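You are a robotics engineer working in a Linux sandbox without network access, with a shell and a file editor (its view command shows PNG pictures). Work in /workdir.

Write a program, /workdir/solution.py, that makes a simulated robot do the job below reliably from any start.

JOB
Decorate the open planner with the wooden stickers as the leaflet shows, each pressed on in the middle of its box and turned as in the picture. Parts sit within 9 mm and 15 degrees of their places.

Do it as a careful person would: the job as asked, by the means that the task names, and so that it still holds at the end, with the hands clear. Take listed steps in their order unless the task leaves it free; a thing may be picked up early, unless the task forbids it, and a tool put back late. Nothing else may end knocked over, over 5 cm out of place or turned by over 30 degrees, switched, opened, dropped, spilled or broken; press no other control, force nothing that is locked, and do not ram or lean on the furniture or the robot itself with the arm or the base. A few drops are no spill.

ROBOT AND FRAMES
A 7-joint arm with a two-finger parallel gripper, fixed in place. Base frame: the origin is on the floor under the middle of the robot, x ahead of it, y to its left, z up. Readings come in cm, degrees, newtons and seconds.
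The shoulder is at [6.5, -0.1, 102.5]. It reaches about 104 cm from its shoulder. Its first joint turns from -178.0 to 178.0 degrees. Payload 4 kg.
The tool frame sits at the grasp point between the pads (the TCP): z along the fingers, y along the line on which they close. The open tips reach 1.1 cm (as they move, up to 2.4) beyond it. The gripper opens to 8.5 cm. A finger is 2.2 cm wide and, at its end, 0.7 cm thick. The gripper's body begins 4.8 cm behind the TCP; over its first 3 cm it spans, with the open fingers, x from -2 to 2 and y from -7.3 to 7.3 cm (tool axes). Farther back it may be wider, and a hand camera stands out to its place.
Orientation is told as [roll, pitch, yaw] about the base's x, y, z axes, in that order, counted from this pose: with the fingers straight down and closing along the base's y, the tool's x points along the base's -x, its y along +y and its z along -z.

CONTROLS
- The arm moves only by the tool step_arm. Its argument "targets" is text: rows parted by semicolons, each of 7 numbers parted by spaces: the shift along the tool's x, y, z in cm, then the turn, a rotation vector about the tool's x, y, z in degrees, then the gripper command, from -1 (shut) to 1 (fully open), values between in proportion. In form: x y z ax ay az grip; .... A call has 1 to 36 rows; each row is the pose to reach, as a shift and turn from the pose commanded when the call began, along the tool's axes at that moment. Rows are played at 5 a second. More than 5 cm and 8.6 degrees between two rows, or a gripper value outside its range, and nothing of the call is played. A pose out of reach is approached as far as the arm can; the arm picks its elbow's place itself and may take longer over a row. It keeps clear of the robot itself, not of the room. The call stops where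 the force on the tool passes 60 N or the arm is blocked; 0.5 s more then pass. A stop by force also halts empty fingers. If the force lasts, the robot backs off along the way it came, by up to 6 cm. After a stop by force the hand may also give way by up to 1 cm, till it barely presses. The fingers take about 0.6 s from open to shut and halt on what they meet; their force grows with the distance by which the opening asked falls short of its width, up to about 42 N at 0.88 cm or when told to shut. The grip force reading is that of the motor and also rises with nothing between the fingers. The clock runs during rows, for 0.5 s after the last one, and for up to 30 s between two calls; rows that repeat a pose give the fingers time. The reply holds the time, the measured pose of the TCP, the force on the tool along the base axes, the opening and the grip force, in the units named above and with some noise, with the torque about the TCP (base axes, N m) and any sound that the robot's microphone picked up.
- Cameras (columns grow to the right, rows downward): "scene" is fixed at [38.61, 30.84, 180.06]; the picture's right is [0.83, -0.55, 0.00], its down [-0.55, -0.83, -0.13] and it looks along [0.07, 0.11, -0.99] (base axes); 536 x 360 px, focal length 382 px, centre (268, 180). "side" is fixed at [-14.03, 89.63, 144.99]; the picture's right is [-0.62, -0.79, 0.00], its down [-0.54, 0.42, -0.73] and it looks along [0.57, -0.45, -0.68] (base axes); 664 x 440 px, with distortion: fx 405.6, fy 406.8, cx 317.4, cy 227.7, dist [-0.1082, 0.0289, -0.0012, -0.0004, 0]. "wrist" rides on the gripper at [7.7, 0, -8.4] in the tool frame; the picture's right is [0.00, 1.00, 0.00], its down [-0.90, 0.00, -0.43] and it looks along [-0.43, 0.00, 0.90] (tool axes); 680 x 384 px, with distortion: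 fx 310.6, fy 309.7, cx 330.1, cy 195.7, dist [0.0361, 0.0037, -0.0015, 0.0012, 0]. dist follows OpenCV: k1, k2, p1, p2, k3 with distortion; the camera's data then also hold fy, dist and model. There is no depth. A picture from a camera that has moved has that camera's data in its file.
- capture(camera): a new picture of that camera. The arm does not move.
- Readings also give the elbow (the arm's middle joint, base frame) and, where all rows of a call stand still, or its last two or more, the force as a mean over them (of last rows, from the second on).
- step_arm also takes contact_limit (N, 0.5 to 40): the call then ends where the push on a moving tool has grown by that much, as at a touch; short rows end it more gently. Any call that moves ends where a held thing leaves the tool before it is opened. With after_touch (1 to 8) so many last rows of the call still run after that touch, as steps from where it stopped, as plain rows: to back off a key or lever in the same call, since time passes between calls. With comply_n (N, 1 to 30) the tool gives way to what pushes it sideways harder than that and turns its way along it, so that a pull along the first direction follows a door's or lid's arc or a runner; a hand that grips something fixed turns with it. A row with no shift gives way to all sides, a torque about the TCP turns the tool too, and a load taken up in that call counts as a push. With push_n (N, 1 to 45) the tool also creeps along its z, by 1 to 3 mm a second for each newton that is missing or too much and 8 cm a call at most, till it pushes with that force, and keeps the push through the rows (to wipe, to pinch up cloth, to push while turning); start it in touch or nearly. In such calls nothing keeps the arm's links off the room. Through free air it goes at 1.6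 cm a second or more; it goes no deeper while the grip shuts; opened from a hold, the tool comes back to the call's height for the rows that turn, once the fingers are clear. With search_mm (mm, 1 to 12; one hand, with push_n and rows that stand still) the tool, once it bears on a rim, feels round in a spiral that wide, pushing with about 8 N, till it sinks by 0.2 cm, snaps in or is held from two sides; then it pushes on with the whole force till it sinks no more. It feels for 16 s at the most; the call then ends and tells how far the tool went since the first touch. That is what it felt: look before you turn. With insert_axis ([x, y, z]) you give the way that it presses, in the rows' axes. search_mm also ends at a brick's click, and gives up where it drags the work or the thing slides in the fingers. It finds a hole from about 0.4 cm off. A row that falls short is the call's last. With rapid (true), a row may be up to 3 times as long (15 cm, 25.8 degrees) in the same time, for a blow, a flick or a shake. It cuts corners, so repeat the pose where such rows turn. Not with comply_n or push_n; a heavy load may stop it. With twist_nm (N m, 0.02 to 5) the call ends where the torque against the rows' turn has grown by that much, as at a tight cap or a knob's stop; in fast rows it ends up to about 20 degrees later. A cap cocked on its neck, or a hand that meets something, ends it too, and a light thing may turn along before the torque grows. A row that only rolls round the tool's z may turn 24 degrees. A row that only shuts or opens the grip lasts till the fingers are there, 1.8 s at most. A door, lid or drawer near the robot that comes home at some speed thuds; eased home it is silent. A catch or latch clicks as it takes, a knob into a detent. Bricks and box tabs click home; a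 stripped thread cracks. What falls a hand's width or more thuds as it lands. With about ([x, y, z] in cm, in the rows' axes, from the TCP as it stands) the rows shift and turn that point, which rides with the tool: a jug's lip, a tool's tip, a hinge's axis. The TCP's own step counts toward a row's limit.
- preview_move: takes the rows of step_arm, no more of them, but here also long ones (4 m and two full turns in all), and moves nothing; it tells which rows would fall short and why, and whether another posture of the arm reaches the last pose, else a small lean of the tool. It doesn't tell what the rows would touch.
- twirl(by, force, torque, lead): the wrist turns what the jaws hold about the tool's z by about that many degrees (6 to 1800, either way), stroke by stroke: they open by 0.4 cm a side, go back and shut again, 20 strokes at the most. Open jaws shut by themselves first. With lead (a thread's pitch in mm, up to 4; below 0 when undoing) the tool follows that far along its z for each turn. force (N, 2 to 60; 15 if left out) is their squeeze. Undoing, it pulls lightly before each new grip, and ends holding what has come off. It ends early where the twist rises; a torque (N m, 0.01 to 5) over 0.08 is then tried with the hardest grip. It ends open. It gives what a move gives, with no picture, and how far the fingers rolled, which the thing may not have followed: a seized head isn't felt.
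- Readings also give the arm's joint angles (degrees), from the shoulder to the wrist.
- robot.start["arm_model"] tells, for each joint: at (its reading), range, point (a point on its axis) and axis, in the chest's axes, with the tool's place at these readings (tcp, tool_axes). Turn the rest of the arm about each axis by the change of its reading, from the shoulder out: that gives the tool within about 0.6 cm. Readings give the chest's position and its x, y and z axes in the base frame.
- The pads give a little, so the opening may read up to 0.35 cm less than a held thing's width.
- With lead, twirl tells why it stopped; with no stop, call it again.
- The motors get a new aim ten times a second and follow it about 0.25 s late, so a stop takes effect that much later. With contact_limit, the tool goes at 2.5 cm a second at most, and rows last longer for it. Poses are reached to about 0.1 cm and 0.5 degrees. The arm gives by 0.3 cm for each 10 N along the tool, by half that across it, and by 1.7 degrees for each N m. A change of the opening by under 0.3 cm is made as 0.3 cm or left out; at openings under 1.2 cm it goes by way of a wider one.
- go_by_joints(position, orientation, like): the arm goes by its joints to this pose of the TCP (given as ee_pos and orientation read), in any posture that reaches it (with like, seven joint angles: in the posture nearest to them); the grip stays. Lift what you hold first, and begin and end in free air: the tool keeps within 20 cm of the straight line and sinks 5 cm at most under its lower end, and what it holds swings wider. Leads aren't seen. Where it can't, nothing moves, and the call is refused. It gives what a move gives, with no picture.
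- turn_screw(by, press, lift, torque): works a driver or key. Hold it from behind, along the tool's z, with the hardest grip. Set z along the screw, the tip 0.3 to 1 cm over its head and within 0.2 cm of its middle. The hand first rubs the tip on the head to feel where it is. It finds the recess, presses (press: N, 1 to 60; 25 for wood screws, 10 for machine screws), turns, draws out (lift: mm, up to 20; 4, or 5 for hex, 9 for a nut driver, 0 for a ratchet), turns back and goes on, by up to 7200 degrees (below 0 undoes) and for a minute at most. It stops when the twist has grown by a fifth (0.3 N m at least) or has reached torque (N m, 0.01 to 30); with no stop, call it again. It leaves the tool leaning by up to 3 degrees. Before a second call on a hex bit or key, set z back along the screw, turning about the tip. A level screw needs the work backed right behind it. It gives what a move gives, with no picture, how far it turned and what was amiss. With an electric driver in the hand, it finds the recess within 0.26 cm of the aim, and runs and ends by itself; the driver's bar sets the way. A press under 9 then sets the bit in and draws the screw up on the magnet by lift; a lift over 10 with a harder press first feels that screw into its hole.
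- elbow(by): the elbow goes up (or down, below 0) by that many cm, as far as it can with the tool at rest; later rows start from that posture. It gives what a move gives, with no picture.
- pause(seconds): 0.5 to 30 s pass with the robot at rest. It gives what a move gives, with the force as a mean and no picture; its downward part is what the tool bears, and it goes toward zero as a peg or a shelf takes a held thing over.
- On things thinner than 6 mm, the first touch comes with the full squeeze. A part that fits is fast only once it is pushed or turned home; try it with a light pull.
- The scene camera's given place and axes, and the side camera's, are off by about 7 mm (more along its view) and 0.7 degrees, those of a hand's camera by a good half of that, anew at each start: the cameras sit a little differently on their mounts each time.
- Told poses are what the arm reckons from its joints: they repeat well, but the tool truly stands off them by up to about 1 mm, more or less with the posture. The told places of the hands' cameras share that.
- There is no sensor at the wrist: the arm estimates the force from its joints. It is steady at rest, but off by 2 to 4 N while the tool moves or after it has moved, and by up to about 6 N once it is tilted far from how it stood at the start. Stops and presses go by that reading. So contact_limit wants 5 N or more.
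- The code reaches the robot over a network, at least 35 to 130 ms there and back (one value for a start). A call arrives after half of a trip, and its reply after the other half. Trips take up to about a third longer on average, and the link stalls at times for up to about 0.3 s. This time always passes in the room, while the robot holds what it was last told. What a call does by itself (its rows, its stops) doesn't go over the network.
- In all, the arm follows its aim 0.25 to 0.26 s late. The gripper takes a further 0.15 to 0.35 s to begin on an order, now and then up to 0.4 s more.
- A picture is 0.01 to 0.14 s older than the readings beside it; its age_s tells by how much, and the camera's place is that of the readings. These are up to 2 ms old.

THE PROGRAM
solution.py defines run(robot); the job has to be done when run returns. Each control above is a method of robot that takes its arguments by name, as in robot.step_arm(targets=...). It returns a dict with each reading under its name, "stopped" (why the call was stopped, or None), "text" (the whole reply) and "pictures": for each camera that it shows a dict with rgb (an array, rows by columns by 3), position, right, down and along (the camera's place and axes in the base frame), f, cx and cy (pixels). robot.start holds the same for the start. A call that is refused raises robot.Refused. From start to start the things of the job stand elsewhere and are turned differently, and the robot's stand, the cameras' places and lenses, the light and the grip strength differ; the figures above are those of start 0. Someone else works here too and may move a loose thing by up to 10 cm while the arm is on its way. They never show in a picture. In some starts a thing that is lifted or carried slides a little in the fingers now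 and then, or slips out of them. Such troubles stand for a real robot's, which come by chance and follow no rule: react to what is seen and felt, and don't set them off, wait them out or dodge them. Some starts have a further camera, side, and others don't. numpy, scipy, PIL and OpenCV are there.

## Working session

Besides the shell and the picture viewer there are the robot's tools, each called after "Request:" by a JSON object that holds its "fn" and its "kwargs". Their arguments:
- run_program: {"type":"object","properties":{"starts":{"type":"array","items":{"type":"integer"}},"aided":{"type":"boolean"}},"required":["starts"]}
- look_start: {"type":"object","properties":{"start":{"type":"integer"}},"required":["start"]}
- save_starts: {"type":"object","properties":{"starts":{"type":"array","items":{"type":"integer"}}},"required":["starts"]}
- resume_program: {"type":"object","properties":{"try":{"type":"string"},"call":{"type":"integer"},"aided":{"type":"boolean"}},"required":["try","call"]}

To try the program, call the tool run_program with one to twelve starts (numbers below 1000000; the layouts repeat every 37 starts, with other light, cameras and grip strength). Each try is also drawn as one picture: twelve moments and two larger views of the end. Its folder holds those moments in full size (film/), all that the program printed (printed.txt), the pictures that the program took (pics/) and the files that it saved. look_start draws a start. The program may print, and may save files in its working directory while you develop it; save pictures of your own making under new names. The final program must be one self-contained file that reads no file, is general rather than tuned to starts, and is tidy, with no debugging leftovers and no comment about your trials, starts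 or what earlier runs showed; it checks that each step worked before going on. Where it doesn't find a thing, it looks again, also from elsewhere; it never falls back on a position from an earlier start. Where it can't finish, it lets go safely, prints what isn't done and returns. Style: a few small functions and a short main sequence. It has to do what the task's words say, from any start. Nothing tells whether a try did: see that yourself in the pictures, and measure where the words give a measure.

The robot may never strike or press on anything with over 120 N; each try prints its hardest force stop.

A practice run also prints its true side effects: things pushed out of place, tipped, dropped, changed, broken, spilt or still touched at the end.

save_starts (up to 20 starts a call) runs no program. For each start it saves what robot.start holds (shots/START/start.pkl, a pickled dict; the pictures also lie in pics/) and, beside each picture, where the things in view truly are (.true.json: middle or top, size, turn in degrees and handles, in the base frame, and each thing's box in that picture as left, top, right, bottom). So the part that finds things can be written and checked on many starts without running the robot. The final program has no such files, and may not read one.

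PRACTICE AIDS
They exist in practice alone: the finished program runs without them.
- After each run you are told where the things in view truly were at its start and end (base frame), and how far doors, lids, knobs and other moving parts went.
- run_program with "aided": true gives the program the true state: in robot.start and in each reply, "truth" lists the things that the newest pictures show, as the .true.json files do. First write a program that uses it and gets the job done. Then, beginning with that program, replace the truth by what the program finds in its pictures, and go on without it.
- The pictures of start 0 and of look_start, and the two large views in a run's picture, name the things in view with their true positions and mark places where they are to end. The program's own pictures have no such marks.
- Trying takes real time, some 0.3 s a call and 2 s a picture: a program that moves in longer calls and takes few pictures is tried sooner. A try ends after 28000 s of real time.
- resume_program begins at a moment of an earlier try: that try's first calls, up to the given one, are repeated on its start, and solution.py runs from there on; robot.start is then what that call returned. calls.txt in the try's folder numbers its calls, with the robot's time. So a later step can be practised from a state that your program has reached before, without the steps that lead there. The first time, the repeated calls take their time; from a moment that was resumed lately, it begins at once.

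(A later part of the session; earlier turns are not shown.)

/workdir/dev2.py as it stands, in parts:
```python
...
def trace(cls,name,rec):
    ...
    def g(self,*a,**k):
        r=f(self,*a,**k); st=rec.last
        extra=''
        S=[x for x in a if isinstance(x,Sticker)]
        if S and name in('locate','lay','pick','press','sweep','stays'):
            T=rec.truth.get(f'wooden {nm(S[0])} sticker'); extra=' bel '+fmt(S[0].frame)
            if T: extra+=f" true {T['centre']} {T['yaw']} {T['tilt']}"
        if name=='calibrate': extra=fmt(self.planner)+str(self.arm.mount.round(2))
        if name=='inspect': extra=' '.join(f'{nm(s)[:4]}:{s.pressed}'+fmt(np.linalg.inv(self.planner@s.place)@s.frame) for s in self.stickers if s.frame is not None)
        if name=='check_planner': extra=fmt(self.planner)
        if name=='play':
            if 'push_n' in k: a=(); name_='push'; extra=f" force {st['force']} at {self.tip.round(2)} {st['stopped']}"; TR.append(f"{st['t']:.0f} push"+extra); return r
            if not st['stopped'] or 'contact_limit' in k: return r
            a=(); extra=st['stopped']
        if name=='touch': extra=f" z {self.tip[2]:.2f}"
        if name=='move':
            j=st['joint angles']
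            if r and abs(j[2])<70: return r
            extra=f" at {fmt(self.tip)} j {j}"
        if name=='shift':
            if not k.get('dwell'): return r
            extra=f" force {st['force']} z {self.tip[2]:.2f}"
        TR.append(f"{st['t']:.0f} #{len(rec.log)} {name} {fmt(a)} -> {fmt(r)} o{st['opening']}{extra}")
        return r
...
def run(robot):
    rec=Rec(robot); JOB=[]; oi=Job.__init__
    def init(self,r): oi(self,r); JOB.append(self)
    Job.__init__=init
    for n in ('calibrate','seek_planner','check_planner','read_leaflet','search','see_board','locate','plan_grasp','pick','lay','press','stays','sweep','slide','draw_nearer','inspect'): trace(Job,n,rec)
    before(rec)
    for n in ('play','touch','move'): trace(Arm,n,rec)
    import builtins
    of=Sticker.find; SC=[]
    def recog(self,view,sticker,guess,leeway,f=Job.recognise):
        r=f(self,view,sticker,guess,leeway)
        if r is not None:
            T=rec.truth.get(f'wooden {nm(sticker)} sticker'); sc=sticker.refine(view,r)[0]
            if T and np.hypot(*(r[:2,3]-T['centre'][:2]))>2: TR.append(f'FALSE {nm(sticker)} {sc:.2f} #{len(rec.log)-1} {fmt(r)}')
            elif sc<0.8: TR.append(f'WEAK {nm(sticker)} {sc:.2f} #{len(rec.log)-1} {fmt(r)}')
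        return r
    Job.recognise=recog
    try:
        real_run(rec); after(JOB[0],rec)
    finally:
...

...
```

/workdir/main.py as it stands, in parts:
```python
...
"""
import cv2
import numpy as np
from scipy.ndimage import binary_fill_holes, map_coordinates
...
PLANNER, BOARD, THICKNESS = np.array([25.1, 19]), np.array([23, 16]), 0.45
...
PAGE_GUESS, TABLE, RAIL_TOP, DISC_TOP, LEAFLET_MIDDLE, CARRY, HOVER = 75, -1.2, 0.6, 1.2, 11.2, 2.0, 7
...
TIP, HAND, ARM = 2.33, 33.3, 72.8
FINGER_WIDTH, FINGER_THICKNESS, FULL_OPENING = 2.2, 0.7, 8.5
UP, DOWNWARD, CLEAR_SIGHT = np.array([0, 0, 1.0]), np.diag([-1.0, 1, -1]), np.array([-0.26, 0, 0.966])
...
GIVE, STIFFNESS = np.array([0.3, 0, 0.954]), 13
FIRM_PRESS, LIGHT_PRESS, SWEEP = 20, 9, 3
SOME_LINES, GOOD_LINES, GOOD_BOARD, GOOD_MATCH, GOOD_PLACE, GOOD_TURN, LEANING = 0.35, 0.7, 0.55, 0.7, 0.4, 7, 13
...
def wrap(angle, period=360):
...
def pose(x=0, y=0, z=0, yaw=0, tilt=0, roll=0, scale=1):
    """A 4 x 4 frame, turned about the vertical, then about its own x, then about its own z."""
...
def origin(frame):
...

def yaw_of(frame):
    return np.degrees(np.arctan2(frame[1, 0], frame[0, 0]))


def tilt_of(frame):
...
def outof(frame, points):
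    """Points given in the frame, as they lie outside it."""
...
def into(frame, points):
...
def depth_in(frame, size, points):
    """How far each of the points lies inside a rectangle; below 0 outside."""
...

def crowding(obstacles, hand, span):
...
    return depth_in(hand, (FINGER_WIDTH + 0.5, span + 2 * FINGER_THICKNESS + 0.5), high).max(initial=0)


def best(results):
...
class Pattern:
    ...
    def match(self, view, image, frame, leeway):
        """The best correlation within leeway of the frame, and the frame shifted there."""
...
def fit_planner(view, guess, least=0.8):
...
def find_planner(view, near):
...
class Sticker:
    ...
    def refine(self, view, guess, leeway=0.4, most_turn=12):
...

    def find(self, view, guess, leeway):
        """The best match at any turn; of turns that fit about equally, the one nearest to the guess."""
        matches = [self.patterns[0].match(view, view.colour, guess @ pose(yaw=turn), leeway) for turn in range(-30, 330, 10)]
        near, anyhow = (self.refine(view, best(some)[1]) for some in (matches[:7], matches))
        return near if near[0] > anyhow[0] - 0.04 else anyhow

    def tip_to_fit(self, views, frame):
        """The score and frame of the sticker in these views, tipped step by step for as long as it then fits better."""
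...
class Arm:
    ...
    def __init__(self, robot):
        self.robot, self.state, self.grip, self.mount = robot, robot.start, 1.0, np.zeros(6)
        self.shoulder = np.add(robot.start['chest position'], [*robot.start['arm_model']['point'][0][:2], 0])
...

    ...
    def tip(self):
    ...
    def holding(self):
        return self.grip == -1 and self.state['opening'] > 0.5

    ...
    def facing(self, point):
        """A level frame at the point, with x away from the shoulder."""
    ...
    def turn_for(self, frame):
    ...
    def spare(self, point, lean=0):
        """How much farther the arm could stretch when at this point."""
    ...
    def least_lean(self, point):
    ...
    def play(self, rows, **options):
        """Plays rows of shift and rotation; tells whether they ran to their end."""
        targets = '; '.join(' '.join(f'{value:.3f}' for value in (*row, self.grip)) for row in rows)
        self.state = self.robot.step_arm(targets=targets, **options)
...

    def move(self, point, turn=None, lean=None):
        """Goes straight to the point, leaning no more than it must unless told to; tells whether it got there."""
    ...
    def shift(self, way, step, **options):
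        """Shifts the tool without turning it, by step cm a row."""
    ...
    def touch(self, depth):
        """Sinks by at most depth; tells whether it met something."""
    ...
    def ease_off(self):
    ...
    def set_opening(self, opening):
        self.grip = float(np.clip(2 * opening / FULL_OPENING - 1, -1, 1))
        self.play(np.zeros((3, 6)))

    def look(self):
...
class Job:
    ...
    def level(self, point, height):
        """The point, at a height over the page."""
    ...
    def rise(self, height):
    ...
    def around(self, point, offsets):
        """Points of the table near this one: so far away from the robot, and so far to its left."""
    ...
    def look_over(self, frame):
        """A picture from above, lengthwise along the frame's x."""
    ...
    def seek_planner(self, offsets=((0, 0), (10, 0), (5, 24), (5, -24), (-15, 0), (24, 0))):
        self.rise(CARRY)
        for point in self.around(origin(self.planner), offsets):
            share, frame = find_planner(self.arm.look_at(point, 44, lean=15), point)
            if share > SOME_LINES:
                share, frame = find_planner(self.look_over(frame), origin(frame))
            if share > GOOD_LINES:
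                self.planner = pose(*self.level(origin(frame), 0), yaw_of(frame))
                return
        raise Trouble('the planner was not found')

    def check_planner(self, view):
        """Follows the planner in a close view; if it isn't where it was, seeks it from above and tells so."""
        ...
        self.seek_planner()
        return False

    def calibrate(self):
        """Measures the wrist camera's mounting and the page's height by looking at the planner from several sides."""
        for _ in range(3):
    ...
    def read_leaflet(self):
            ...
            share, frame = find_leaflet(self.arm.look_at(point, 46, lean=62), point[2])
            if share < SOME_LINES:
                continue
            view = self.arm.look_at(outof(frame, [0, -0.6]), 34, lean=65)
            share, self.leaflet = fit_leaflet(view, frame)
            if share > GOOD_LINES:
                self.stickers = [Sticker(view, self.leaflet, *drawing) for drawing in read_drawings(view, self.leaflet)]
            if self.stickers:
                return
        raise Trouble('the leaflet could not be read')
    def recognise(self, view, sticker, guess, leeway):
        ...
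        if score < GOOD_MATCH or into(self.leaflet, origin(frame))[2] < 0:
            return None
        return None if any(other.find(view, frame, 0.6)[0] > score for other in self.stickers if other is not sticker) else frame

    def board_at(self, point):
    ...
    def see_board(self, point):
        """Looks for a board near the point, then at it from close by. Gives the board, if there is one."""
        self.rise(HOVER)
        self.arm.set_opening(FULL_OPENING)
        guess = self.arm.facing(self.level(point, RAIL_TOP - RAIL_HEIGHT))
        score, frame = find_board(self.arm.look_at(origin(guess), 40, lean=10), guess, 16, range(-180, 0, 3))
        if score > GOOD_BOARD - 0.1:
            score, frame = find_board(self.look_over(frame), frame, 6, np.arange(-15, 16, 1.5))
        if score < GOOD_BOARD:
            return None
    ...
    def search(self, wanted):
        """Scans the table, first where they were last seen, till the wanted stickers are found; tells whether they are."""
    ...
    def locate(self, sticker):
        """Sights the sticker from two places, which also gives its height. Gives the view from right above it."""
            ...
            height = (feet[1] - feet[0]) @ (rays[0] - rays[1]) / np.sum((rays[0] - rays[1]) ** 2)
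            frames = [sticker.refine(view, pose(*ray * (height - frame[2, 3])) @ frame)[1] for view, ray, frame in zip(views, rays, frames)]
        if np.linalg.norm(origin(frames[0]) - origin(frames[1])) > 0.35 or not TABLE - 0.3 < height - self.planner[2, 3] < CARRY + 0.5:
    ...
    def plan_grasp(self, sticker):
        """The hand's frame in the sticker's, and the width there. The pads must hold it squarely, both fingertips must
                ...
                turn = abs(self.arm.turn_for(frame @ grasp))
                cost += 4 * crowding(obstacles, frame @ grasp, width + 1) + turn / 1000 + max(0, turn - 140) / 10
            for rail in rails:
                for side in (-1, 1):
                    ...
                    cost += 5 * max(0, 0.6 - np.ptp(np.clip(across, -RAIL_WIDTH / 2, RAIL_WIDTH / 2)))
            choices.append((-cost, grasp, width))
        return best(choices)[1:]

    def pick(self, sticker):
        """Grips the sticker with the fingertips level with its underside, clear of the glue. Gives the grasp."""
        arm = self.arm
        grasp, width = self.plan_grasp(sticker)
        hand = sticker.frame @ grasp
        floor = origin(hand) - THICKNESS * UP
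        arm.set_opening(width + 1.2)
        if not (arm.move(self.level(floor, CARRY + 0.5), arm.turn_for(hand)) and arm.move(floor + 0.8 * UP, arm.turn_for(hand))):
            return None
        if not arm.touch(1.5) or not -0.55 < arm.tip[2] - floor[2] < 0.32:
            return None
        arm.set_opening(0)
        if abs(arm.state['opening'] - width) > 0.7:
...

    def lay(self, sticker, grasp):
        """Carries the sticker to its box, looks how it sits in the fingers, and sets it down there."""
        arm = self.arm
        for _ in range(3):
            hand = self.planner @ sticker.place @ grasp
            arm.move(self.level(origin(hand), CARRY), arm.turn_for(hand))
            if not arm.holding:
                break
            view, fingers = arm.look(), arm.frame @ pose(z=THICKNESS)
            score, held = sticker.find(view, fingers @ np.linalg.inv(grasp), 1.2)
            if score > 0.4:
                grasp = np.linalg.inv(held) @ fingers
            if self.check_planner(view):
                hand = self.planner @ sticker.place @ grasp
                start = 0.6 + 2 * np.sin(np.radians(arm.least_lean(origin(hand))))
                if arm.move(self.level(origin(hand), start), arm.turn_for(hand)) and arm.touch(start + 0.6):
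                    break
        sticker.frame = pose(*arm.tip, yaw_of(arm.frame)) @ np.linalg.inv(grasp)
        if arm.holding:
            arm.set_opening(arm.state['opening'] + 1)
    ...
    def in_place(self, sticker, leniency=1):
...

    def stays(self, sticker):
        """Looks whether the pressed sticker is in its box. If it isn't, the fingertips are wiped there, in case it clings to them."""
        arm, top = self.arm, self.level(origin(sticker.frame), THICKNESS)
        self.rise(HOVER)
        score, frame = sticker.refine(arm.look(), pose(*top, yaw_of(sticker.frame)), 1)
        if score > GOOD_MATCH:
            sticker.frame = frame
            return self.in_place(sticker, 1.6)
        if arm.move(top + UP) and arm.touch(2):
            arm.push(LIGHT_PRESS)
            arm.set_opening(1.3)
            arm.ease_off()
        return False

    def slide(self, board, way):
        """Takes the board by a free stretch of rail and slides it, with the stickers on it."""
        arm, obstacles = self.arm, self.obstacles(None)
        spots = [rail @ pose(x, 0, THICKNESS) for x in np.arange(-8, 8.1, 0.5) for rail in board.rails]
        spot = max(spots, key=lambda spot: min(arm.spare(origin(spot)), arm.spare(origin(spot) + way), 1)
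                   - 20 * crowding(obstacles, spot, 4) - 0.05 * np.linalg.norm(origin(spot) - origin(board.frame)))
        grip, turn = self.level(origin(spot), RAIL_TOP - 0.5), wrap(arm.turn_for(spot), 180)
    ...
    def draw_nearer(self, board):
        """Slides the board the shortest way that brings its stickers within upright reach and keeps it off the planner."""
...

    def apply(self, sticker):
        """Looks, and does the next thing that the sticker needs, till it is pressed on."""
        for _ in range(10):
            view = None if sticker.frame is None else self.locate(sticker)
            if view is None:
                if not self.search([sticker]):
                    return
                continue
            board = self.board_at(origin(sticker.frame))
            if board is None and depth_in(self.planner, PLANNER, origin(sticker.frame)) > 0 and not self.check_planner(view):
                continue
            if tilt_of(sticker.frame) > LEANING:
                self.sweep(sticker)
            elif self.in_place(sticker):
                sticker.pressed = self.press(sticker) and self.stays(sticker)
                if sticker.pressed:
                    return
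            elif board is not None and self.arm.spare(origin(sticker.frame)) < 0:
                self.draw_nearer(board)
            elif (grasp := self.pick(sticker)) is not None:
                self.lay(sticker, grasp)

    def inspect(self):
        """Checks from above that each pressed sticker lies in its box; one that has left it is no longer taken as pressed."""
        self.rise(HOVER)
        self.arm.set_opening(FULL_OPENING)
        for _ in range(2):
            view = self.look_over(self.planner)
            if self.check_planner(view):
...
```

```bash
cd /workdir && cat > ed.py <<'EOF'
import re
class Ed:
    def __init__(s,f='main.py'): s.f=f; s.s=open(f).read()
    def rep(s,a,b,n=1):
        assert s.s.count(a)==n,(a,s.s.count(a)); s.s=s.s.replace(a,b)
    def method(s,name,new):
        m=re.search(r'^    def '+name+r'\(.*?(?=^    def |^    @|^\n\n|\Z)',s.s,re.S|re.M)
        s.s=s.s[:m.start()]+new.lstrip('\n')+('\n' if m.group(0).endswith('\n\n') and new.strip() else '')+s.s[m.end():]
    def save(s): open(s.f,'w').write(s.s)
EOF
python - <<'EOF'
from ed import Ed
e=Ed(); rep=e.rep; method=e.method
method('find','''
    def find(self, view, guess, leeway):
        """The best match at any turn; of turns that fit about equally, the one nearest to the guess."""
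        rough = best(self.patterns[0].match(view, view.colour, guess @ pose(yaw=turn), leeway) for turn in range(0, 360, 10))[1]
        anyhow, near = self.refine(view, rough), self.refine(view, placed(guess, origin(rough)), most_turn=36)
        return near if near[0] > anyhow[0] - 0.05 else anyhow
''')
rep("""def yaw_of(frame):""","""def placed(frame, point):
    return pose(*point - origin(frame)) @ frame


def yaw_of(frame):""")
rep("""sticker.refine(view, pose(*ray * (height - frame[2, 3])) @ frame)[1] for view, ray, frame in zip(views, rays, frames)]""",
    """sticker.refine(view, placed(frame, foot + ray * height))[1] for view, frame, foot, ray in zip(views, frames, feet, rays)]""")
method('check_planner','''
    def follow_planner(self, view):
        """Corrects the planner's place by a close view; tells whether that shows it about where it was."""
        share, frame = fit_planner(view, self.planner, least=0.25)
        seen = share > GOOD_LINES and np.linalg.norm(origin(frame) - origin(self.planner)) < 0.8
        if seen:
            self.planner = pose(*self.level(origin(frame), 0), yaw_of(frame))
        return seen
''')
rep("""            if share > SOME_LINES:
                share, frame = find_planner(self.look_over(frame), origin(frame))
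            if share > GOOD_LINES:
                self.planner = pose(*self.level(origin(frame), 0), yaw_of(frame))
                return
""","""            if share < SOME_LINES:
                continue
            view = self.look_over(frame)
            share, frame = find_planner(view, origin(frame))
            if share > GOOD_LINES:
                self.planner = pose(*self.level(origin(frame), 0), yaw_of(frame))
                return view
""")
rep("""        self.rise(CARRY)
        for point in self.around(origin(self.planner), offsets):""","""        \"\"\"Looks for the planner round where it was last seen, and gives a close view of it.\"\"\"
        self.rise(HOVER)
        self.arm.set_opening(FULL_OPENING)
        for point in self.around(origin(self.planner), offsets):""")
method('lay','''
    def lay(self, sticker, grasp):
        """Carries the sticker to its box, looks how it sits in the fingers, and sets it down there."""
        arm, hand = self.arm, self.planner @ sticker.place @ grasp
        if arm.move(self.level(origin(hand), CARRY), arm.turn_for(hand)) or arm.holding:
            view, fingers = arm.look(), arm.frame @ pose(z=THICKNESS)
            score, held = sticker.find(view, fingers @ np.linalg.inv(grasp), 1.2)
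            if score > 0.4:
                grasp = np.linalg.inv(held) @ fingers
            self.follow_planner(view)
            hand = self.planner @ sticker.place @ grasp
            start = 0.6 + 2 * np.sin(np.radians(arm.least_lean(origin(hand))))
            arm.move(self.level(origin(hand), start), arm.turn_for(hand))
        if arm.holding:
            arm.touch(arm.tip[2] - self.level(arm.tip, TABLE - 0.3)[2])
            arm.set_opening(arm.state['opening'] + 1)
        sticker.frame = pose(*arm.tip, yaw_of(arm.frame)) @ np.linalg.inv(grasp)
        arm.shift(CARRY * UP, 0.8)
''')
method('sweep','''
    def plan_sweep(self, sticker):
        """The hand's frame behind the sticker, and the way from there. The shut fingertips must catch its rim and pass over
        everything else, and nothing may stand in the sticker's way. Downhill is best."""
        choices, obstacles, outline = [], self.obstacles(sticker), outof(sticker.frame, sticker.outline)
        ground, tips = outline[:, 2].min() - THICKNESS, np.array([FINGER_WIDTH, 2 * FINGER_THICKNESS])
        for heading, aside, turn in product(range(0, 360, 15), (0, -0.4, 0.4), (90, 0)):
            lane, (length, width) = pose(*origin(sticker.frame)[:2], 0, heading) @ pose(0, aside), np.roll(tips, turn // 90)
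            x, y, z = into(lane, outline).T
            back = np.where(abs(y) < width / 2, x, np.inf).argmin()
            start = x[back] - length / 2 - 0.4
            passed = depth_in(lane @ pose(start + SWEEP / 2), (SWEEP + length + 0.4, width + 0.4), obstacles) > 0
            height = obstacles[passed, 2].max(initial=ground) + 0.15
            ahead = lane @ pose((x.max() + SWEEP) / 2, (y.min() + y.max()) / 2, ground + THICKNESS)
            merit = 4 * min(z[back] - height, 0.3) - crowding(obstacles, ahead, (x.max() + SWEEP, np.ptp(y) + 0.5))
            merit += sticker.frame[:3, 2] @ lane[:3, 0] + 0.2 * width - 0.3 * abs(aside)
            choices.append((merit, lane @ pose(start, 0, height, turn), SWEEP * lane[:3, 0]))
        return best(choices)[1:]

    def sweep(self, sticker):
        """Pushes a sticker that leans on something or is hemmed in to where it lies flat and free."""
        arm, (hand, way) = self.arm, self.plan_sweep(sticker)
        start, turn = origin(hand), wrap(arm.turn_for(hand), 180)
        arm.set_opening(0)
        if arm.move(self.level(start, CARRY + 1), turn) and arm.move(start + 0.7 * UP, turn):
            arm.shift((0.15 if arm.touch(1.2) else 0.5) * UP, 0.5)
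            arm.shift(way, 0.3, contact_limit=8)
            sticker.frame = pose(*way / 2) @ sticker.frame
        arm.shift(CARRY * UP, 0.8)
''')
rep("import cv2\n","from itertools import product\n\nimport cv2\n")
rep('''def crowding(obstacles, hand, span):
    """How far fingers that span so much would run into obstacles that stand about as high as the hand's frame."""
    high = obstacles[obstacles[:, 2] > hand[2, 3] - THICKNESS / 2]
    return depth_in(hand, (FINGER_WIDTH + 0.5, span + 2 * FINGER_THICKNESS + 0.5), high).max(initial=0)
''','''def crowding(obstacles, frame, size):
    """How deep obstacles that stand about as high as the frame reach into a rectangle there."""
    return depth_in(frame, size, obstacles[obstacles[:, 2] > frame[2, 3] - THICKNESS / 2]).max(initial=0)


def footprint(opening):
    """The room that the fingers need, with a margin."""
    return FINGER_WIDTH + 2 * MARGIN, opening + 2 * FINGER_THICKNESS + 2 * MARGIN
''')
rep("FINGER_WIDTH, FINGER_THICKNESS, FULL_OPENING = 2.2, 0.7, 8.5","FINGER_WIDTH, FINGER_THICKNESS, FULL_OPENING, MARGIN = 2.2, 0.7, 8.5, 0.25")
rep("crowding(obstacles, spot, 4)","crowding(obstacles, spot, footprint(4))")
rep("""                cost += 4 * crowding(obstacles, frame @ grasp, width + 1) + turn / 1000 + max(0, turn - 140) / 10
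""","""                cost += 4 * crowding(obstacles, frame @ grasp, footprint(width + 1)) + turn / 1000 + max(0, turn - 140) / 10
""")
rep("""            choices.append((-cost, grasp, width))
        return best(choices)[1:]
""","""            if crowding(obstacles, sticker.frame @ grasp, footprint(width + 1)) < MARGIN:
                choices.append((-cost, grasp, width))
        return best(choices)[1:] if choices else None
""")
rep("""    def pick(self, sticker):
        \"\"\"Grips the sticker with the fingertips level with its underside, clear of the glue. Gives the grasp.\"\"\"
        arm = self.arm
        grasp, width = self.plan_grasp(sticker)
        hand = sticker.frame @ grasp
""","""    def pick(self, sticker, grasp, width):
        \"\"\"Grips the sticker with the fingertips level with its underside, clear of the glue; tells whether it has it.\"\"\"
        arm, hand = self.arm, sticker.frame @ grasp
""")
rep("""arm.turn_for(hand))):
            return None
        if not arm.touch(1.5) or not -0.55 < arm.tip[2] - floor[2] < 0.32:
            return None
""","""arm.turn_for(hand))):
            return False
        if not arm.touch(1.5) or not -0.55 < arm.tip[2] - floor[2] < 0.32:
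            return False
""")
rep("""            return None
        return grasp if arm.shift((self.level(floor, CARRY) - floor), 0.8) else None
""","""            return False
        arm.shift(self.level(floor, CARRY) - floor, 0.8)
        return arm.holding
""")
method('push','''
    def push(self, force, opening=0):
        """Pushes on what it touches, against the way the arm gives so that it doesn't drag; gives the force felt."""
        self.opening = opening
        self.play(np.zeros((10, 6)), push_n=force, insert_axis=(-self.facing(self.tip)[:3, :3] @ GIVE @ self.axes).tolist())
        return self.state['force'][2]
''')
rep("self.robot, self.state, self.grip, self.mount = robot, robot.start, 1.0, np.zeros(6)","self.robot, self.state, self.opening, self.mount = robot, robot.start, FULL_OPENING, np.zeros(6)")
rep("self.grip == -1 and","self.opening == 0 and")
rep("""        targets = '; '.join(' '.join(f'{value:.3f}' for value in (*row, self.grip)) for row in rows)""","""        grip = min(2 * self.opening / FULL_OPENING - 1, 1)
        targets = '; '.join(' '.join(f'{value:.3f}' for value in (*row, grip)) for row in rows)""")
rep("""        self.grip = float(np.clip(2 * opening / FULL_OPENING - 1, -1, 1))
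""","""        self.opening = opening
""")
method('stays','''
    def stays(self, sticker):
        """Looks whether the pressed sticker is still in its box. One that has come away with the fingertips is put back,
        and they are spread on it, which parts them from it; it then needs pressing again."""
        arm, guess = self.arm, placed(sticker.frame, self.level(origin(sticker.frame), THICKNESS))
        for wipes in range(5):
            self.rise(HOVER)
            score, frame = sticker.refine(arm.look(), guess, 1)
            if score > GOOD_MATCH:
                sticker.frame = frame
                return wipes == 0 and self.in_place(sticker, 1.6)
            arm.set_opening(0)
            if not self.meet(sticker):
                break
            arm.push(FIRM_PRESS)
            arm.push(FIRM_PRESS, opening=1.3)
            arm.ease_off()
        return False
''')
method('press','''
    def meet(self, sticker):
        """Sets the fingertips on the sticker in its box; tells whether they met something of its thickness."""
        arm, top = self.arm, self.level(origin(sticker.frame), THICKNESS)
        return arm.move(top + 0.8 * UP) and arm.touch(1.3) and abs(arm.tip[2] - top[2]) < 0.3

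    def press(self, sticker):
        """Presses the sticker on with the shut fingertips, firmly and then lightly; tells whether it took the force."""
        self.arm.set_opening(0)
        for force in (FIRM_PRESS, LIGHT_PRESS):
            felt = self.arm.push(force) if self.meet(sticker) else 0
            self.arm.ease_off()
            if felt < force - 5:
                return False
        return True
''')
method('apply','''
    def apply(self, sticker):
        """Looks, and does the next thing that the sticker needs, till it is pressed on."""
        misses = 0
        for _ in range(14):
            view = None if sticker.frame is None else self.locate(sticker)
            if view is None:
                if not self.search([sticker]):
                    return
                continue
            board = self.board_at(origin(sticker.frame))
            if board is None and depth_in(self.planner, PLANNER, origin(sticker.frame)) > 0 and not self.follow_planner(view):
                self.seek_planner()
            if self.in_place(sticker):
                pressed = self.press(sticker)
                sticker.pressed = self.stays(sticker) and pressed
                if sticker.pressed:
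                    return
            elif board is not None and self.arm.spare(origin(sticker.frame)) < 0:
                self.draw_nearer(board)
            elif tilt_of(sticker.frame) > LEANING or misses == 2 or (plan := self.plan_grasp(sticker)) is None:
                self.sweep(sticker)
                misses = 0
            elif self.pick(sticker, *plan):
                self.lay(sticker, plan[0])
            else:
                misses += 1
''')
rep("""        self.rise(HOVER)
        self.arm.set_opening(FULL_OPENING)
        for _ in range(2):
            view = self.look_over(self.planner)
            if self.check_planner(view):
                break
""","""        view = self.seek_planner()
""")
e.save()
e=Ed('dev2.py')
e.rep("'check_planner','read","'follow_planner','read"); e.rep("name=='check_planner'","name=='follow_planner'"); e.rep("'stays','sweep','slide'","'stays','plan_sweep','sweep','slide'"); e.save()
e=Ed('x_drop.py'); e.save()
EOF
python -c "import main"; cat main.py dev.py dev2.py x_drop.py > solution.py
```

```text
(no output)
```

Request:
{"fn": "run_program", "kwargs": {"starts": [16,17], "aided": true}}

```text
start 16: the program ran to its end; ended at 2250 s after 991 calls; force stops 0; side effects: none; picture: runs/031_start16/film.png
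truly, at the start (base frame, cm): open planner middle [38.5, 50.6, 75.2], turned -36.0 degrees; wooden robin sticker middle [2.3, 73.9, 76.0], turned -38.0 degrees; wooden mint flower sticker middle [7.6, 68.5, 76.0], turned -54.0 degrees; wooden fir tree sticker middle [13.1, 63.3, 76.0], turned -41.0 degrees; wooden orange flower sticker middle [8.3, 79.8, 76.0], turned -50.0 degrees; wooden holly sticker middle [13.4, 74.2, 76.0], turned -35.0 degrees; wooden llama sticker middle [19.0, 69.2, 76.0], turned -48.0 degrees; wooden leaf sticker middle [47.3, 29.5, 76.0], turned -41.0 degrees; wooden wrap presents sticker middle [52.3, 24.0, 76.0], turned -57.0 degrees; wooden lilac flower sticker middle [57.4, 18.4, 76.0], turned -44.0 degrees; wooden star sticker middle [53.5, 35.3, 76.0], turned -53.0 degrees; wooden amber flower sticker middle [58.5, 29.7, 76.0], turned -38.0 degrees
truly, at the end (base frame, cm): open planner middle [38.7, 50.5, 75.2], turned -36.0 degrees; wooden robin sticker middle [42.7, 49.5, 75.4], turned -34.0 degrees; wooden mint flower sticker middle [35.3, 52.4, 75.4], turned -36.0 degrees; wooden fir tree sticker middle [12.5, 62.1, 75.0], turned -40.0 degrees; wooden orange flower sticker middle [32.2, 48.4, 75.4], turned -35.0 degrees; wooden holly sticker middle [45.0, 52.4, 75.4], turned -35.0 degrees; wooden llama sticker middle [18.0, 70.4, 75.0], turned -28.0 degrees; wooden leaf sticker middle [42.1, 39.9, 75.4], turned -38.0 degrees; wooden wrap presents sticker middle [44.4, 43.1, 75.4], turned -37.0 degrees; wooden lilac flower sticker middle [37.8, 46.4, 75.4], turned -61.0 degrees; wooden star sticker middle [6.2, 67.6, 75.0], turned -111.0 degrees; wooden amber flower sticker middle [38.2, 56.4, 75.4], turned -37.0 degrees
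The job is not done: row 1 steps farther than a row can; nothing moved
Not done: the sticker for the box at (4, -6) cm on the planner is not pressed on in its place.
Not done: the sticker for the box at (-9, -6) cm on the planner is not pressed on in its place.
Not done: the sticker for the box at (-9, -0) cm on the planner is not pressed on in its place.
Not done: the sticker for the box at (9, 6) cm on the planner is not pressed on in its place.
leaf:76.0/0 fir :75.0/180 oran:75.5/27 wrap:75.0/0 lila:75.9/24 mint:75.0/0 robi:75.0/0 holl:74.2/0 star:74.8/27
ambe 0.1/-1 lila 11.1/-25 mint 0.1/0 llam 21.7/8 oran 0.1/1 holl 0.1/1 star 46.6/-75 robi 0.0/2 wrap 0.1/-1 fir  32.0/-4 leaf 0.0/-2 
2250.1 0 slips {'pick': 25, 'press': 7, 'sweep': 19, 'searc': 13, 'seek_': 2, 'slide': 2, 'play': 0, 'move': 18} 12 4

start 17: the program ran to its end; ended at 2690 s after 1289 calls; force stops 0; side effects: none; picture: runs/031_start17/film.png
truly, at the start (base frame, cm): open planner middle [30.3, 49.2, 75.2], turned 89.0 degrees; wooden robin sticker middle [-1.7, 69.6, 76.0], turned -31.0 degrees; wooden mint flower sticker middle [4.2, 64.8, 76.0], turned -47.0 degrees; wooden fir tree sticker middle [10.4, 60.4, 76.0], turned -34.0 degrees; wooden orange flower sticker middle [3.6, 76.1, 76.0], turned -43.0 degrees; wooden holly sticker middle [9.3, 71.2, 76.0], turned -28.0 degrees; wooden llama sticker middle [15.5, 66.9, 76.0], turned -41.0 degrees; wooden leaf sticker middle [42.2, 28.1, 76.0], turned -48.0 degrees; wooden wrap presents sticker middle [46.5, 22.0, 76.0], turned -64.0 degrees; wooden lilac flower sticker middle [50.8, 15.8, 76.0], turned -51.0 degrees; wooden star sticker middle [49.1, 33.1, 76.0], turned -60.0 degrees; wooden amber flower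 sticker middle [53.3, 26.9, 76.0], turned -45.0 degrees
truly, at the end (base frame, cm): open planner middle [30.2, 49.2, 75.2], turned 88.0 degrees; wooden robin sticker middle [28.7, 53.1, 75.4], turned 90.0 degrees; wooden mint flower sticker middle [12.5, 66.8, 75.0], turned -120.0 degrees; wooden fir tree sticker middle [36.6, 53.1, 75.4], turned 89.0 degrees; wooden orange flower sticker middle [35.8, 45.2, 75.4], turned 89.0 degrees; wooden holly sticker middle [15.8, 67.3, 75.6], turned 20.0 degrees; wooden llama sticker middle [15.0, 67.7, 75.0], turned -25.0 degrees; wooden leaf sticker middle [37.0, 57.9, 75.4], turned 89.0 degrees; wooden wrap presents sticker middle [33.1, 58.2, 75.4], turned 85.0 degrees; wooden lilac flower sticker middle [51.8, 14.2, 75.0], turned -50.0 degrees; wooden star sticker middle [25.0, 58.5, 75.4], turned 16.0 degrees; wooden amber flower sticker middle [25.7, 45.5, 75.4], turned 89.0 degrees
The job is not done: row 4 steps farther than a row can; nothing moved
Not done: the sticker for the box at (-9, -6) cm on the planner is not pressed on in its place.
Not done: the sticker for the box at (-9, -0) cm on the planner is not pressed on in its place.
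Not done: the sticker for the box at (-4, -0) cm on the planner is not pressed on in its place.
Not done: the sticker for the box at (4, 5) cm on the planner is not pressed on in its place.
leaf:74.3/5 fir :75.4/0 oran:74.3/4 wrap:75.0/31 mint:75.0/180 robi:75.4/13 ambe:74.2/0 holl:75.6/14 star:75.8/19
ambe 0.0/1 lila 33.7/-138 mint 28.2/152 llam 34.4/-113 oran 0.2/1 holl 16.8/-68 star 0.2/-72 robi 0.1/2 wrap 0.2/-3 fir  0.2/1 leaf 0.1/1 
2689.8 0 slips {'pick': 32, 'press': 7, 'sweep': 43, 'searc': 12, 'seek_': 2, 'slide': 2, 'play': 0, 'move': 36} 8 2
```

```bash
cd /workdir && cat > tv.sh <<'EOF'
#!/bin/bash
# tv.sh RUN FROM TO
grep -v "^[0-9]* push\|plan_grasp\|follow_planner\| press .*True\| stays .*True" runs/$1/trace.txt | awk -v a=$2 -v b=$3 '{if($1+0>0)t=$1+0} t>=a&&t<=b' | sed 's/ j \[.*//; s/ o[0-9.]* bel/ /; s/#[0-9]* \(touch\|move\|plan_sweep\)/\1/' | cut -c1-150
EOF
chmod +x tv.sh; ./tv.sh 031_start16 0 1500 | grep -v "touch\|see_board" | head -150
```

```text
8 #2 seek_planner () -> view o8.5
25 #6 calibrate () -> None o8.5<38.5 50.5 75.20 -36>[ 0.09  0.23  0.1  -0.17 -0.06  0.4 ]
34 #8 read_leaflet () -> None o8.5
78 #14 search ((leaf fir t orang llama wrap  lilac mint  robin amber holly star)) -> True o8.5
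117 #16 locate (leaf) -> view  <47.4 29.4 76.32 -41> true [47.3, 29.5, 76.0] -41.0 0
132 #16 pick (leaf <-0.1 -0.0 0.00 -70> 2.04) -> True  <47.4 29.4 76.32 -41> true [47.4, 29.4, 77.3] -43.0 0
DROP leaf [46.6, 30.6, 76.0] tilt 0 o0.0
135 move ([42.0, 40.0, 77.2] 26.29) -> False o0.0 at [44.0, 36.1, 77.1]
136 #17 lay (leaf <-0.1 -0.0 0.00 -70>) -> None  <44.0 36.1 77.11 -37> true [46.6, 30.6, 76.0] -45.0 0
137 #18 locate (leaf) -> None  <44.0 36.1 77.11 -37> true [46.6, 30.6, 76.0] -45.0 0
145 #21 search ((leaf)) -> True o8.5
181 #23 locate (leaf) -> view  <46.6 30.5 76.24 -45> true [46.6, 30.6, 76.0] -45.0 0
194 #23 pick (leaf <-0.1 -0.0 0.00 -70> 2.04) -> True  <46.6 30.5 76.24 -45> true [46.6, 30.4, 77.3] -49.0 0
203 #24 lay (leaf <-0.1 -0.0 0.00 -70>) -> None  <41.9 40.0 75.28 -36> true [41.9, 39.9, 75.4] -38.0 0
208 #26 locate (leaf) -> view  <42.0 39.9 75.64 -39> true [41.9, 39.9, 75.4] -38.0 0
237 #29 locate (fir t) -> view  <13.1 63.3 76.32 -41> true [13.1, 63.3, 76.0] -41.0 0
253 #29 pick (fir t <0.3 -0.1 0.00 -110> 2.31) -> True  <13.1 63.3 76.32 -41> true [13.1, 63.2, 77.2] -40.0 0
DROP fir tree [11.3, 60.2, 75.0] tilt 180 o0.0
256 move ([38.2, 42.8, 77.2] -18.74) -> False o0.0 at [18.9, 58.4, 77.1]
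257 #30 lay (fir t <0.3 -0.1 0.00 -110>) -> None  <18.7 58.7 77.12 -39> true [11.3, 60.2, 75.0] -44.0 180
258 #31 locate (fir t) -> None  <18.7 58.7 77.12 -39> true [11.3, 60.2, 75.0] -44.0 180
FALSE llama 0.74 #33 <4.7 48.8 75.09 179>t18
538 #56 search ((fir t)) -> False o8.5
563 #58 locate (orang) -> view  <8.3 79.8 76.19 -50> true [8.3, 79.9, 76.0] -50.0 0
587 #60 slide (B<10.1 63.0 74.80 -44> [-0.5, -8.5, -0.0]) -> None o2.57
587 #60 draw_nearer (B<10.1 63.0 74.80 -44>) -> None o2.57
592 #62 locate (orang) -> view  <7.6 71.4 76.33 -49> true [7.6, 71.4, 76.0] -49.0 0
607 #62 pick (orang <-0.0 -0.0 0.00 -85> 2.52) -> True  <7.6 71.4 76.33 -49> true [7.6, 71.4, 77.2] -47.0 0
DROP orange flower [21.1, 60.6, 75.5] tilt 27 o0.0
612 move ([32.0, 48.3, 77.2] -2.43) -> False o0.0 at [23.6, 56.4, 77.1]
613 #63 lay (orang <-0.0 -0.0 0.00 -85>) -> None  <23.6 56.4 77.10 -39> true [21.1, 60.6, 75.5] -38.0 27
614 #64 locate (orang) -> None  <23.6 56.4 77.10 -39> true [21.1, 60.6, 75.5] -38.0 27
625 #67 search ((orang)) -> True o8.5
657 #69 locate (orang) -> view  <21.2 60.5 75.57 -37>t25 true [21.1, 60.6, 75.5] -38.0 27
657 plan_sweep (orang) -> (<23.0 58.1 74.95 120> [-1.5, 2.6, 0.0]) o8.5
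675 #69 sweep (orang) -> None  <20.4 61.8 75.57 -37>t25 true [19.9, 62.5, 75.0] -49.0 0
WEAK orange flower 0.71 #69 <20.0 62.4 75.04 -52>t9
WEAK orange flower 0.79 #70 <19.9 62.3 75.05 -50>t9
681 #71 locate (orang) -> view  <19.9 62.4 75.29 -50> true [19.9, 62.5, 75.0] -49.0 0
696 #71 pick (orang <0.0 0.5 0.00 -90> 2.55) -> True  <19.9 62.4 75.29 -50> true [19.7, 62.4, 77.2] -54.0 1
706 #72 lay (orang <0.0 0.5 0.00 -90>) -> None  <32.0 48.4 75.25 -36> true [32.0, 48.4, 75.4] -35.0 0
710 #74 locate (orang) -> view  <32.0 48.4 75.58 -34> true [32.0, 48.4, 75.4] -35.0 0
734 #76 locate (llama) -> None  <18.1 60.7 75.05 -48> true [17.0, 60.1, 75.7] -41.0 24
743 #79 search ((llama)) -> True o8.5
774 #81 locate (llama) -> view  <17.0 59.9 75.83 -39>t24 true [17.0, 60.1, 75.7] -41.0 24
774 plan_sweep (llama) -> (<18.5 62.0 75.95 -45> [-2.1, -2.1, 0.0]) o8.5
790 #81 sweep (llama) -> None  <16.0 58.9 75.83 -39>t24 true [16.5, 59.5, 75.0] -33.0 0
796 #83 locate (llama) -> view  <16.5 59.4 75.33 -33> true [16.5, 59.5, 75.0] -33.0 0
796 plan_sweep (llama) -> (<14.8 57.3 75.03 150> [1.5, 2.6, 0.0]) o0.0
810 #83 sweep (llama) -> None  <17.3 60.7 75.33 -33> true [17.8, 61.7, 75.0] -28.0 0
817 #85 locate (llama) -> view  <17.8 61.6 75.26 -27> true [17.8, 61.7, 75.0] -28.0 0
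817 plan_sweep (llama) -> (<15.8 59.6 75.95 135> [2.1, 2.1, 0.0]) o0.0
831 #85 sweep (llama) -> None  <18.9 62.7 75.26 -27> true [17.8, 61.7, 75.0] -28.0 0
835 #87 locate (llama) -> view  <17.7 61.6 75.32 -27> true [17.8, 61.7, 75.0] -28.0 0
835 plan_sweep (llama) -> (<15.7 59.6 75.95 135> [2.1, 2.1, 0.0]) o0.0
850 #87 sweep (llama) -> None  <18.8 62.7 75.32 -27> true [17.8, 61.7, 75.0] -28.0 0
855 #89 locate (llama) -> view  <17.8 61.6 75.33 -27> true [17.8, 61.7, 75.0] -28.0 0
855 plan_sweep (llama) -> (<15.8 59.6 75.95 135> [2.1, 2.1, 0.0]) o0.0
869 #89 sweep (llama) -> None  <18.8 62.7 75.33 -27> true [17.8, 61.7, 75.0] -28.0 0
874 #91 locate (llama) -> view  <17.8 61.6 75.33 -27> true [17.8, 61.7, 75.0] -28.0 0
874 plan_sweep (llama) -> (<15.8 59.6 75.95 135> [2.1, 2.1, 0.0]) o0.0
889 #91 sweep (llama) -> None  <18.8 62.7 75.33 -27> true [17.8, 61.7, 75.0] -28.0 0
894 #93 locate (llama) -> view  <17.8 61.6 75.24 -27> true [17.8, 61.7, 75.0] -28.0 0
894 plan_sweep (llama) -> (<15.8 59.6 75.95 135> [2.1, 2.1, 0.0]) o0.0
908 #93 sweep (llama) -> None  <18.9 62.7 75.24 -27> true [17.8, 61.7, 75.0] -28.0 0
913 #95 locate (llama) -> view  <17.8 61.6 75.32 -27> true [17.8, 61.7, 75.0] -28.0 0
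913 plan_sweep (llama) -> (<15.8 59.6 75.95 135> [2.1, 2.1, 0.0]) o0.0
927 #95 sweep (llama) -> None  <18.8 62.7 75.32 -27> true [17.8, 61.7, 75.0] -28.0 0
932 #97 locate (llama) -> view  <17.8 61.6 75.25 -28> true [17.8, 61.7, 75.0] -28.0 0
932 plan_sweep (llama) -> (<15.8 59.6 75.95 135> [2.1, 2.1, 0.0]) o0.0
946 #97 sweep (llama) -> None  <18.9 62.7 75.25 -28> true [17.8, 61.7, 75.0] -28.0 0
950 #99 locate (llama) -> view  <17.7 61.6 75.31 -27> true [17.8, 61.7, 75.0] -28.0 0
950 plan_sweep (llama) -> (<15.7 59.6 75.95 135> [2.1, 2.1, 0.0]) o0.0
966 #99 sweep (llama) -> None  <18.8 62.7 75.31 -27> true [17.8, 61.7, 75.0] -28.0 0
970 #101 locate (llama) -> view  <17.8 61.6 75.24 -28> true [17.8, 61.7, 75.0] -28.0 0
970 plan_sweep (llama) -> (<15.8 59.6 75.95 135> [2.1, 2.1, 0.0]) o0.0
985 #101 sweep (llama) -> None  <18.9 62.7 75.24 -28> true [17.8, 61.7, 75.0] -28.0 0
990 #103 locate (llama) -> view  <17.8 61.6 75.26 -27> true [17.8, 61.7, 75.0] -28.0 0
990 plan_sweep (llama) -> (<15.8 59.6 75.95 135> [2.1, 2.1, 0.0]) o0.0
1004 #103 sweep (llama) -> None  <18.8 62.7 75.26 -27> true [17.8, 61.7, 75.0] -28.0 0
1008 #105 locate (llama) -> view  <17.8 61.6 75.28 -28> true [17.8, 61.7, 75.0] -28.0 0
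1008 plan_sweep (llama) -> (<15.8 59.6 75.95 135> [2.1, 2.1, 0.0]) o0.0
1023 #105 sweep (llama) -> None  <18.9 62.7 75.28 -28> true [17.8, 61.7, 75.0] -28.0 0
1031 #107 locate (wrap ) -> view  <52.3 23.9 76.27 -57> true [52.3, 24.0, 76.0] -57.0 0
1045 #107 pick (wrap  <-0.0 0.0 0.00 -95> 3.15) -> True  <52.3 23.9 76.27 -57> true [52.3, 23.9, 77.2] -57.0 0
DROP wrap presents [48.1, 34.3, 75.0] tilt 0 o0.0
1049 move ([44.3, 43.3, 77.2] 0.78) -> False o0.0 at [47.0, 36.8, 77.1]
1050 #108 lay (wrap  <-0.0 0.0 0.00 -95>) -> None  <47.0 36.8 77.11 -42> true [48.1, 34.3, 75.0] -53.0 0
1056 #110 locate (wrap ) -> view  <48.2 34.2 75.22 -51> true [48.1, 34.3, 75.0] -53.0 0
1069 #110 pick (wrap  <-0.0 0.0 0.00 -95> 3.15) -> True  <48.2 34.2 75.22 -51> true [48.2, 34.1, 77.3] -55.0 0
1077 #111 lay (wrap  <-0.0 0.0 0.00 -95>) -> None  <44.2 43.2 75.22 -36> true [44.2, 43.2, 75.4] -37.0 0
1082 #113 locate (wrap ) -> view  <44.2 43.1 75.57 -34> true [44.2, 43.2, 75.4] -37.0 0
1110 #116 locate (lilac) -> view  <57.0 18.6 76.25 -44> true [57.0, 18.8, 76.0] -44.0 0
1122 #116 pick (lilac <0.1 -0.0 0.00 -110> 2.49) -> True  <57.0 18.6 76.25 -44> true [57.1, 18.6, 77.3] -44.0 0
DROP lilac flower [37.4, 46.8, 75.9] tilt 24 o0.0
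1130 move ([31.0, 55.2, 77.2] -31.40) -> False o0.0 at [33.4, 52.0, 77.3]
1131 #117 lay (lilac <0.1 -0.0 0.00 -110>) -> None  <33.4 52.0 77.25 -36> true [37.4, 46.8, 75.9] -55.0 24
1133 #118 locate (lilac) -> None  <33.4 52.0 77.25 -36> true [37.4, 46.8, 75.9] -55.0 24
1140 #120 search ((lilac)) -> True o8.5
1166 #122 locate (lilac) -> view  <37.4 46.6 76.04 -55>t27 true [37.4, 46.8, 75.9] -55.0 24
1166 plan_sweep (lilac) -> (<34.8 48.1 75.80 -30> [2.6, -1.5, 0.0]) o8.5
1183 #122 sweep (lilac) -> None  <38.7 45.9 76.04 -55>t27 true [37.6, 46.5, 75.4] -61.0 0
1188 #124 locate (lilac) -> view  <37.6 46.4 75.63 -61> true [37.6, 46.5, 75.4] -61.0 0
1199 #124 pick (lilac <-0.1 -0.1 0.00 -65> 2.65) -> False  <37.6 46.4 75.63 -61> true [37.6, 46.5, 75.4] -61.0 0
1204 #126 locate (lilac) -> view  <37.6 46.4 75.56 -61> true [37.6, 46.5, 75.4] -61.0 0
1212 #126 pick (lilac <-0.1 -0.1 0.00 -65> 2.65) -> False  <37.6 46.4 75.56 -61> true [37.6, 46.5, 75.4] -61.0 0
1218 #128 locate (lilac) -> view  <37.5 46.3 75.41 -61> true [37.6, 46.5, 75.4] -61.0 0
1218 plan_sweep (lilac) -> (<35.4 48.4 75.11 -45> [2.1, -2.1, 0.0]) o3.86
1233 #128 sweep (lilac) -> None  <38.6 45.3 75.41 -61> true [37.6, 46.4, 75.4] -61.0 0
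1238 #130 locate (lilac) -> view  <37.7 46.4 75.72 -61> true [37.6, 46.4, 75.4] -61.0 0
1248 #130 pick (lilac <-0.1 -0.1 0.00 -65> 2.65) -> False  <37.7 46.4 75.72 -61> true [37.6, 46.4, 75.4] -61.0 0
1253 #132 locate (lilac) -> view  <37.6 46.3 75.56 -61> true [37.6, 46.4, 75.4] -61.0 0
1261 #132 pick (lilac <-0.1 -0.1 0.00 -65> 2.65) -> False  <37.6 46.3 75.56 -61> true [37.6, 46.4, 75.4] -61.0 0
1267 #134 locate (lilac) -> view  <37.6 46.3 75.51 -61> true [37.7, 46.4, 75.4] -61.0 0
1267 plan_sweep (lilac) -> (<35.5 48.4 75.21 -45> [2.1, -2.1, 0.0]) o3.86
1283 #134 sweep (lilac) -> None  <38.7 45.3 75.51 -61> true [37.7, 46.4, 75.4] -61.0 0
1287 #136 locate (lilac) -> view  <37.6 46.4 75.78 -61> true [37.7, 46.4, 75.4] -61.0 0
1297 #136 pick (lilac <-0.1 -0.1 0.00 -65> 2.65) -> False  <37.6 46.4 75.78 -61> true [37.7, 46.4, 75.4] -61.0 0
1303 #138 locate (lilac) -> view  <37.6 46.3 75.51 -61> true [37.7, 46.4, 75.4] -61.0 0
1312 #138 pick (lilac <-0.1 -0.1 0.00 -65> 2.65) -> False  <37.6 46.3 75.51 -61> true [37.7, 46.4, 75.4] -61.0 0
1318 #140 locate (lilac) -> view  <37.7 46.3 75.61 -61> true [37.7, 46.4, 75.4] -61.0 0
1318 plan_sweep (lilac) -> (<35.1 47.8 75.31 -30> [2.6, -1.5, 0.0]) o3.86
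1333 #140 sweep (lilac) -> None  <39.0 45.6 75.61 -61> true [37.7, 46.4, 75.4] -61.0 0
1338 #142 locate (lilac) -> view  <37.7 46.4 75.56 -61> true [37.7, 46.4, 75.4] -61.0 0
1349 #142 pick (lilac <-0.1 -0.1 0.00 -65> 2.65) -> False  <37.7 46.4 75.56 -61> true [37.7, 46.4, 75.4] -61.0 0
1354 #144 locate (lilac) -> view  <37.7 46.3 75.54 -61> true [37.7, 46.4, 75.4] -61.0 0
1362 #144 pick (lilac <-0.1 -0.1 0.00 -65> 2.65) -> False  <37.7 46.3 75.54 -61> true [37.7, 46.4, 75.4] -61.0 0
WEAK mint flower 0.69 #145 <7.9 61.4 76.25 -46>
1369 #146 locate (mint ) -> view  <7.9 61.4 76.21 -46> true [7.9, 61.5, 76.0] -47.0 0
1381 #146 pick (mint  <0.2 0.1 0.00 -65> 2.50) -> True  <7.9 61.4 76.21 -46> true [7.9, 61.5, 77.4] -47.0 0
DROP mint flower [14.2, 59.5, 75.0] tilt 0 o0.0
1385 move ([35.2, 52.4, 77.2] 18.61) -> False o0.0 at [20.2, 57.3, 77.1]
1386 #147 lay (mint  <0.2 0.1 0.00 -65>) -> None  <20.1 57.3 77.13 -41> true [14.2, 59.5, 75.0] -38.0 0
1387 #148 locate (mint ) -> None  <20.1 57.3 77.13 -41> true [14.2, 59.5, 75.0] -38.0 0
1396 #151 search ((mint )) -> True o8.5
WEAK mint flower 0.80 #152 <14.2 59.3 75.05 -38>
1426 #153 locate (mint ) -> view  <14.2 59.3 75.14 -38> true [14.2, 59.5, 75.0] -38.0 0
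1439 #153 pick (mint  <0.0 0.0 0.00 -85> 2.62) -> True  <14.2 59.3 75.14 -38> true [14.3, 59.4, 77.4] -39.0 1
1449 #154 lay (mint  <0.0 0.0 0.00 -85>) -> None  <35.1 52.4 75.24 -35> true [35.1, 52.5, 75.4] -36.0 0
1454 #156 locate (mint ) -> view  <35.1 52.3 75.54 -35> true [35.1, 52.5, 75.4] -36.0 0
1484 #159 locate (robin) -> view  <2.0 66.2 76.22 -31> true [2.0, 66.3, 76.0] -31.0 0
1498 #159 pick (robin <0.2 -0.1 0.00 -120> 2.91) -> True  <2.0 66.2 76.22 -31> true [2.0, 66.2, 77.3] -31.0 0
DROP robin [7.4, 64.8, 75.0] tilt 0 o0.0
```

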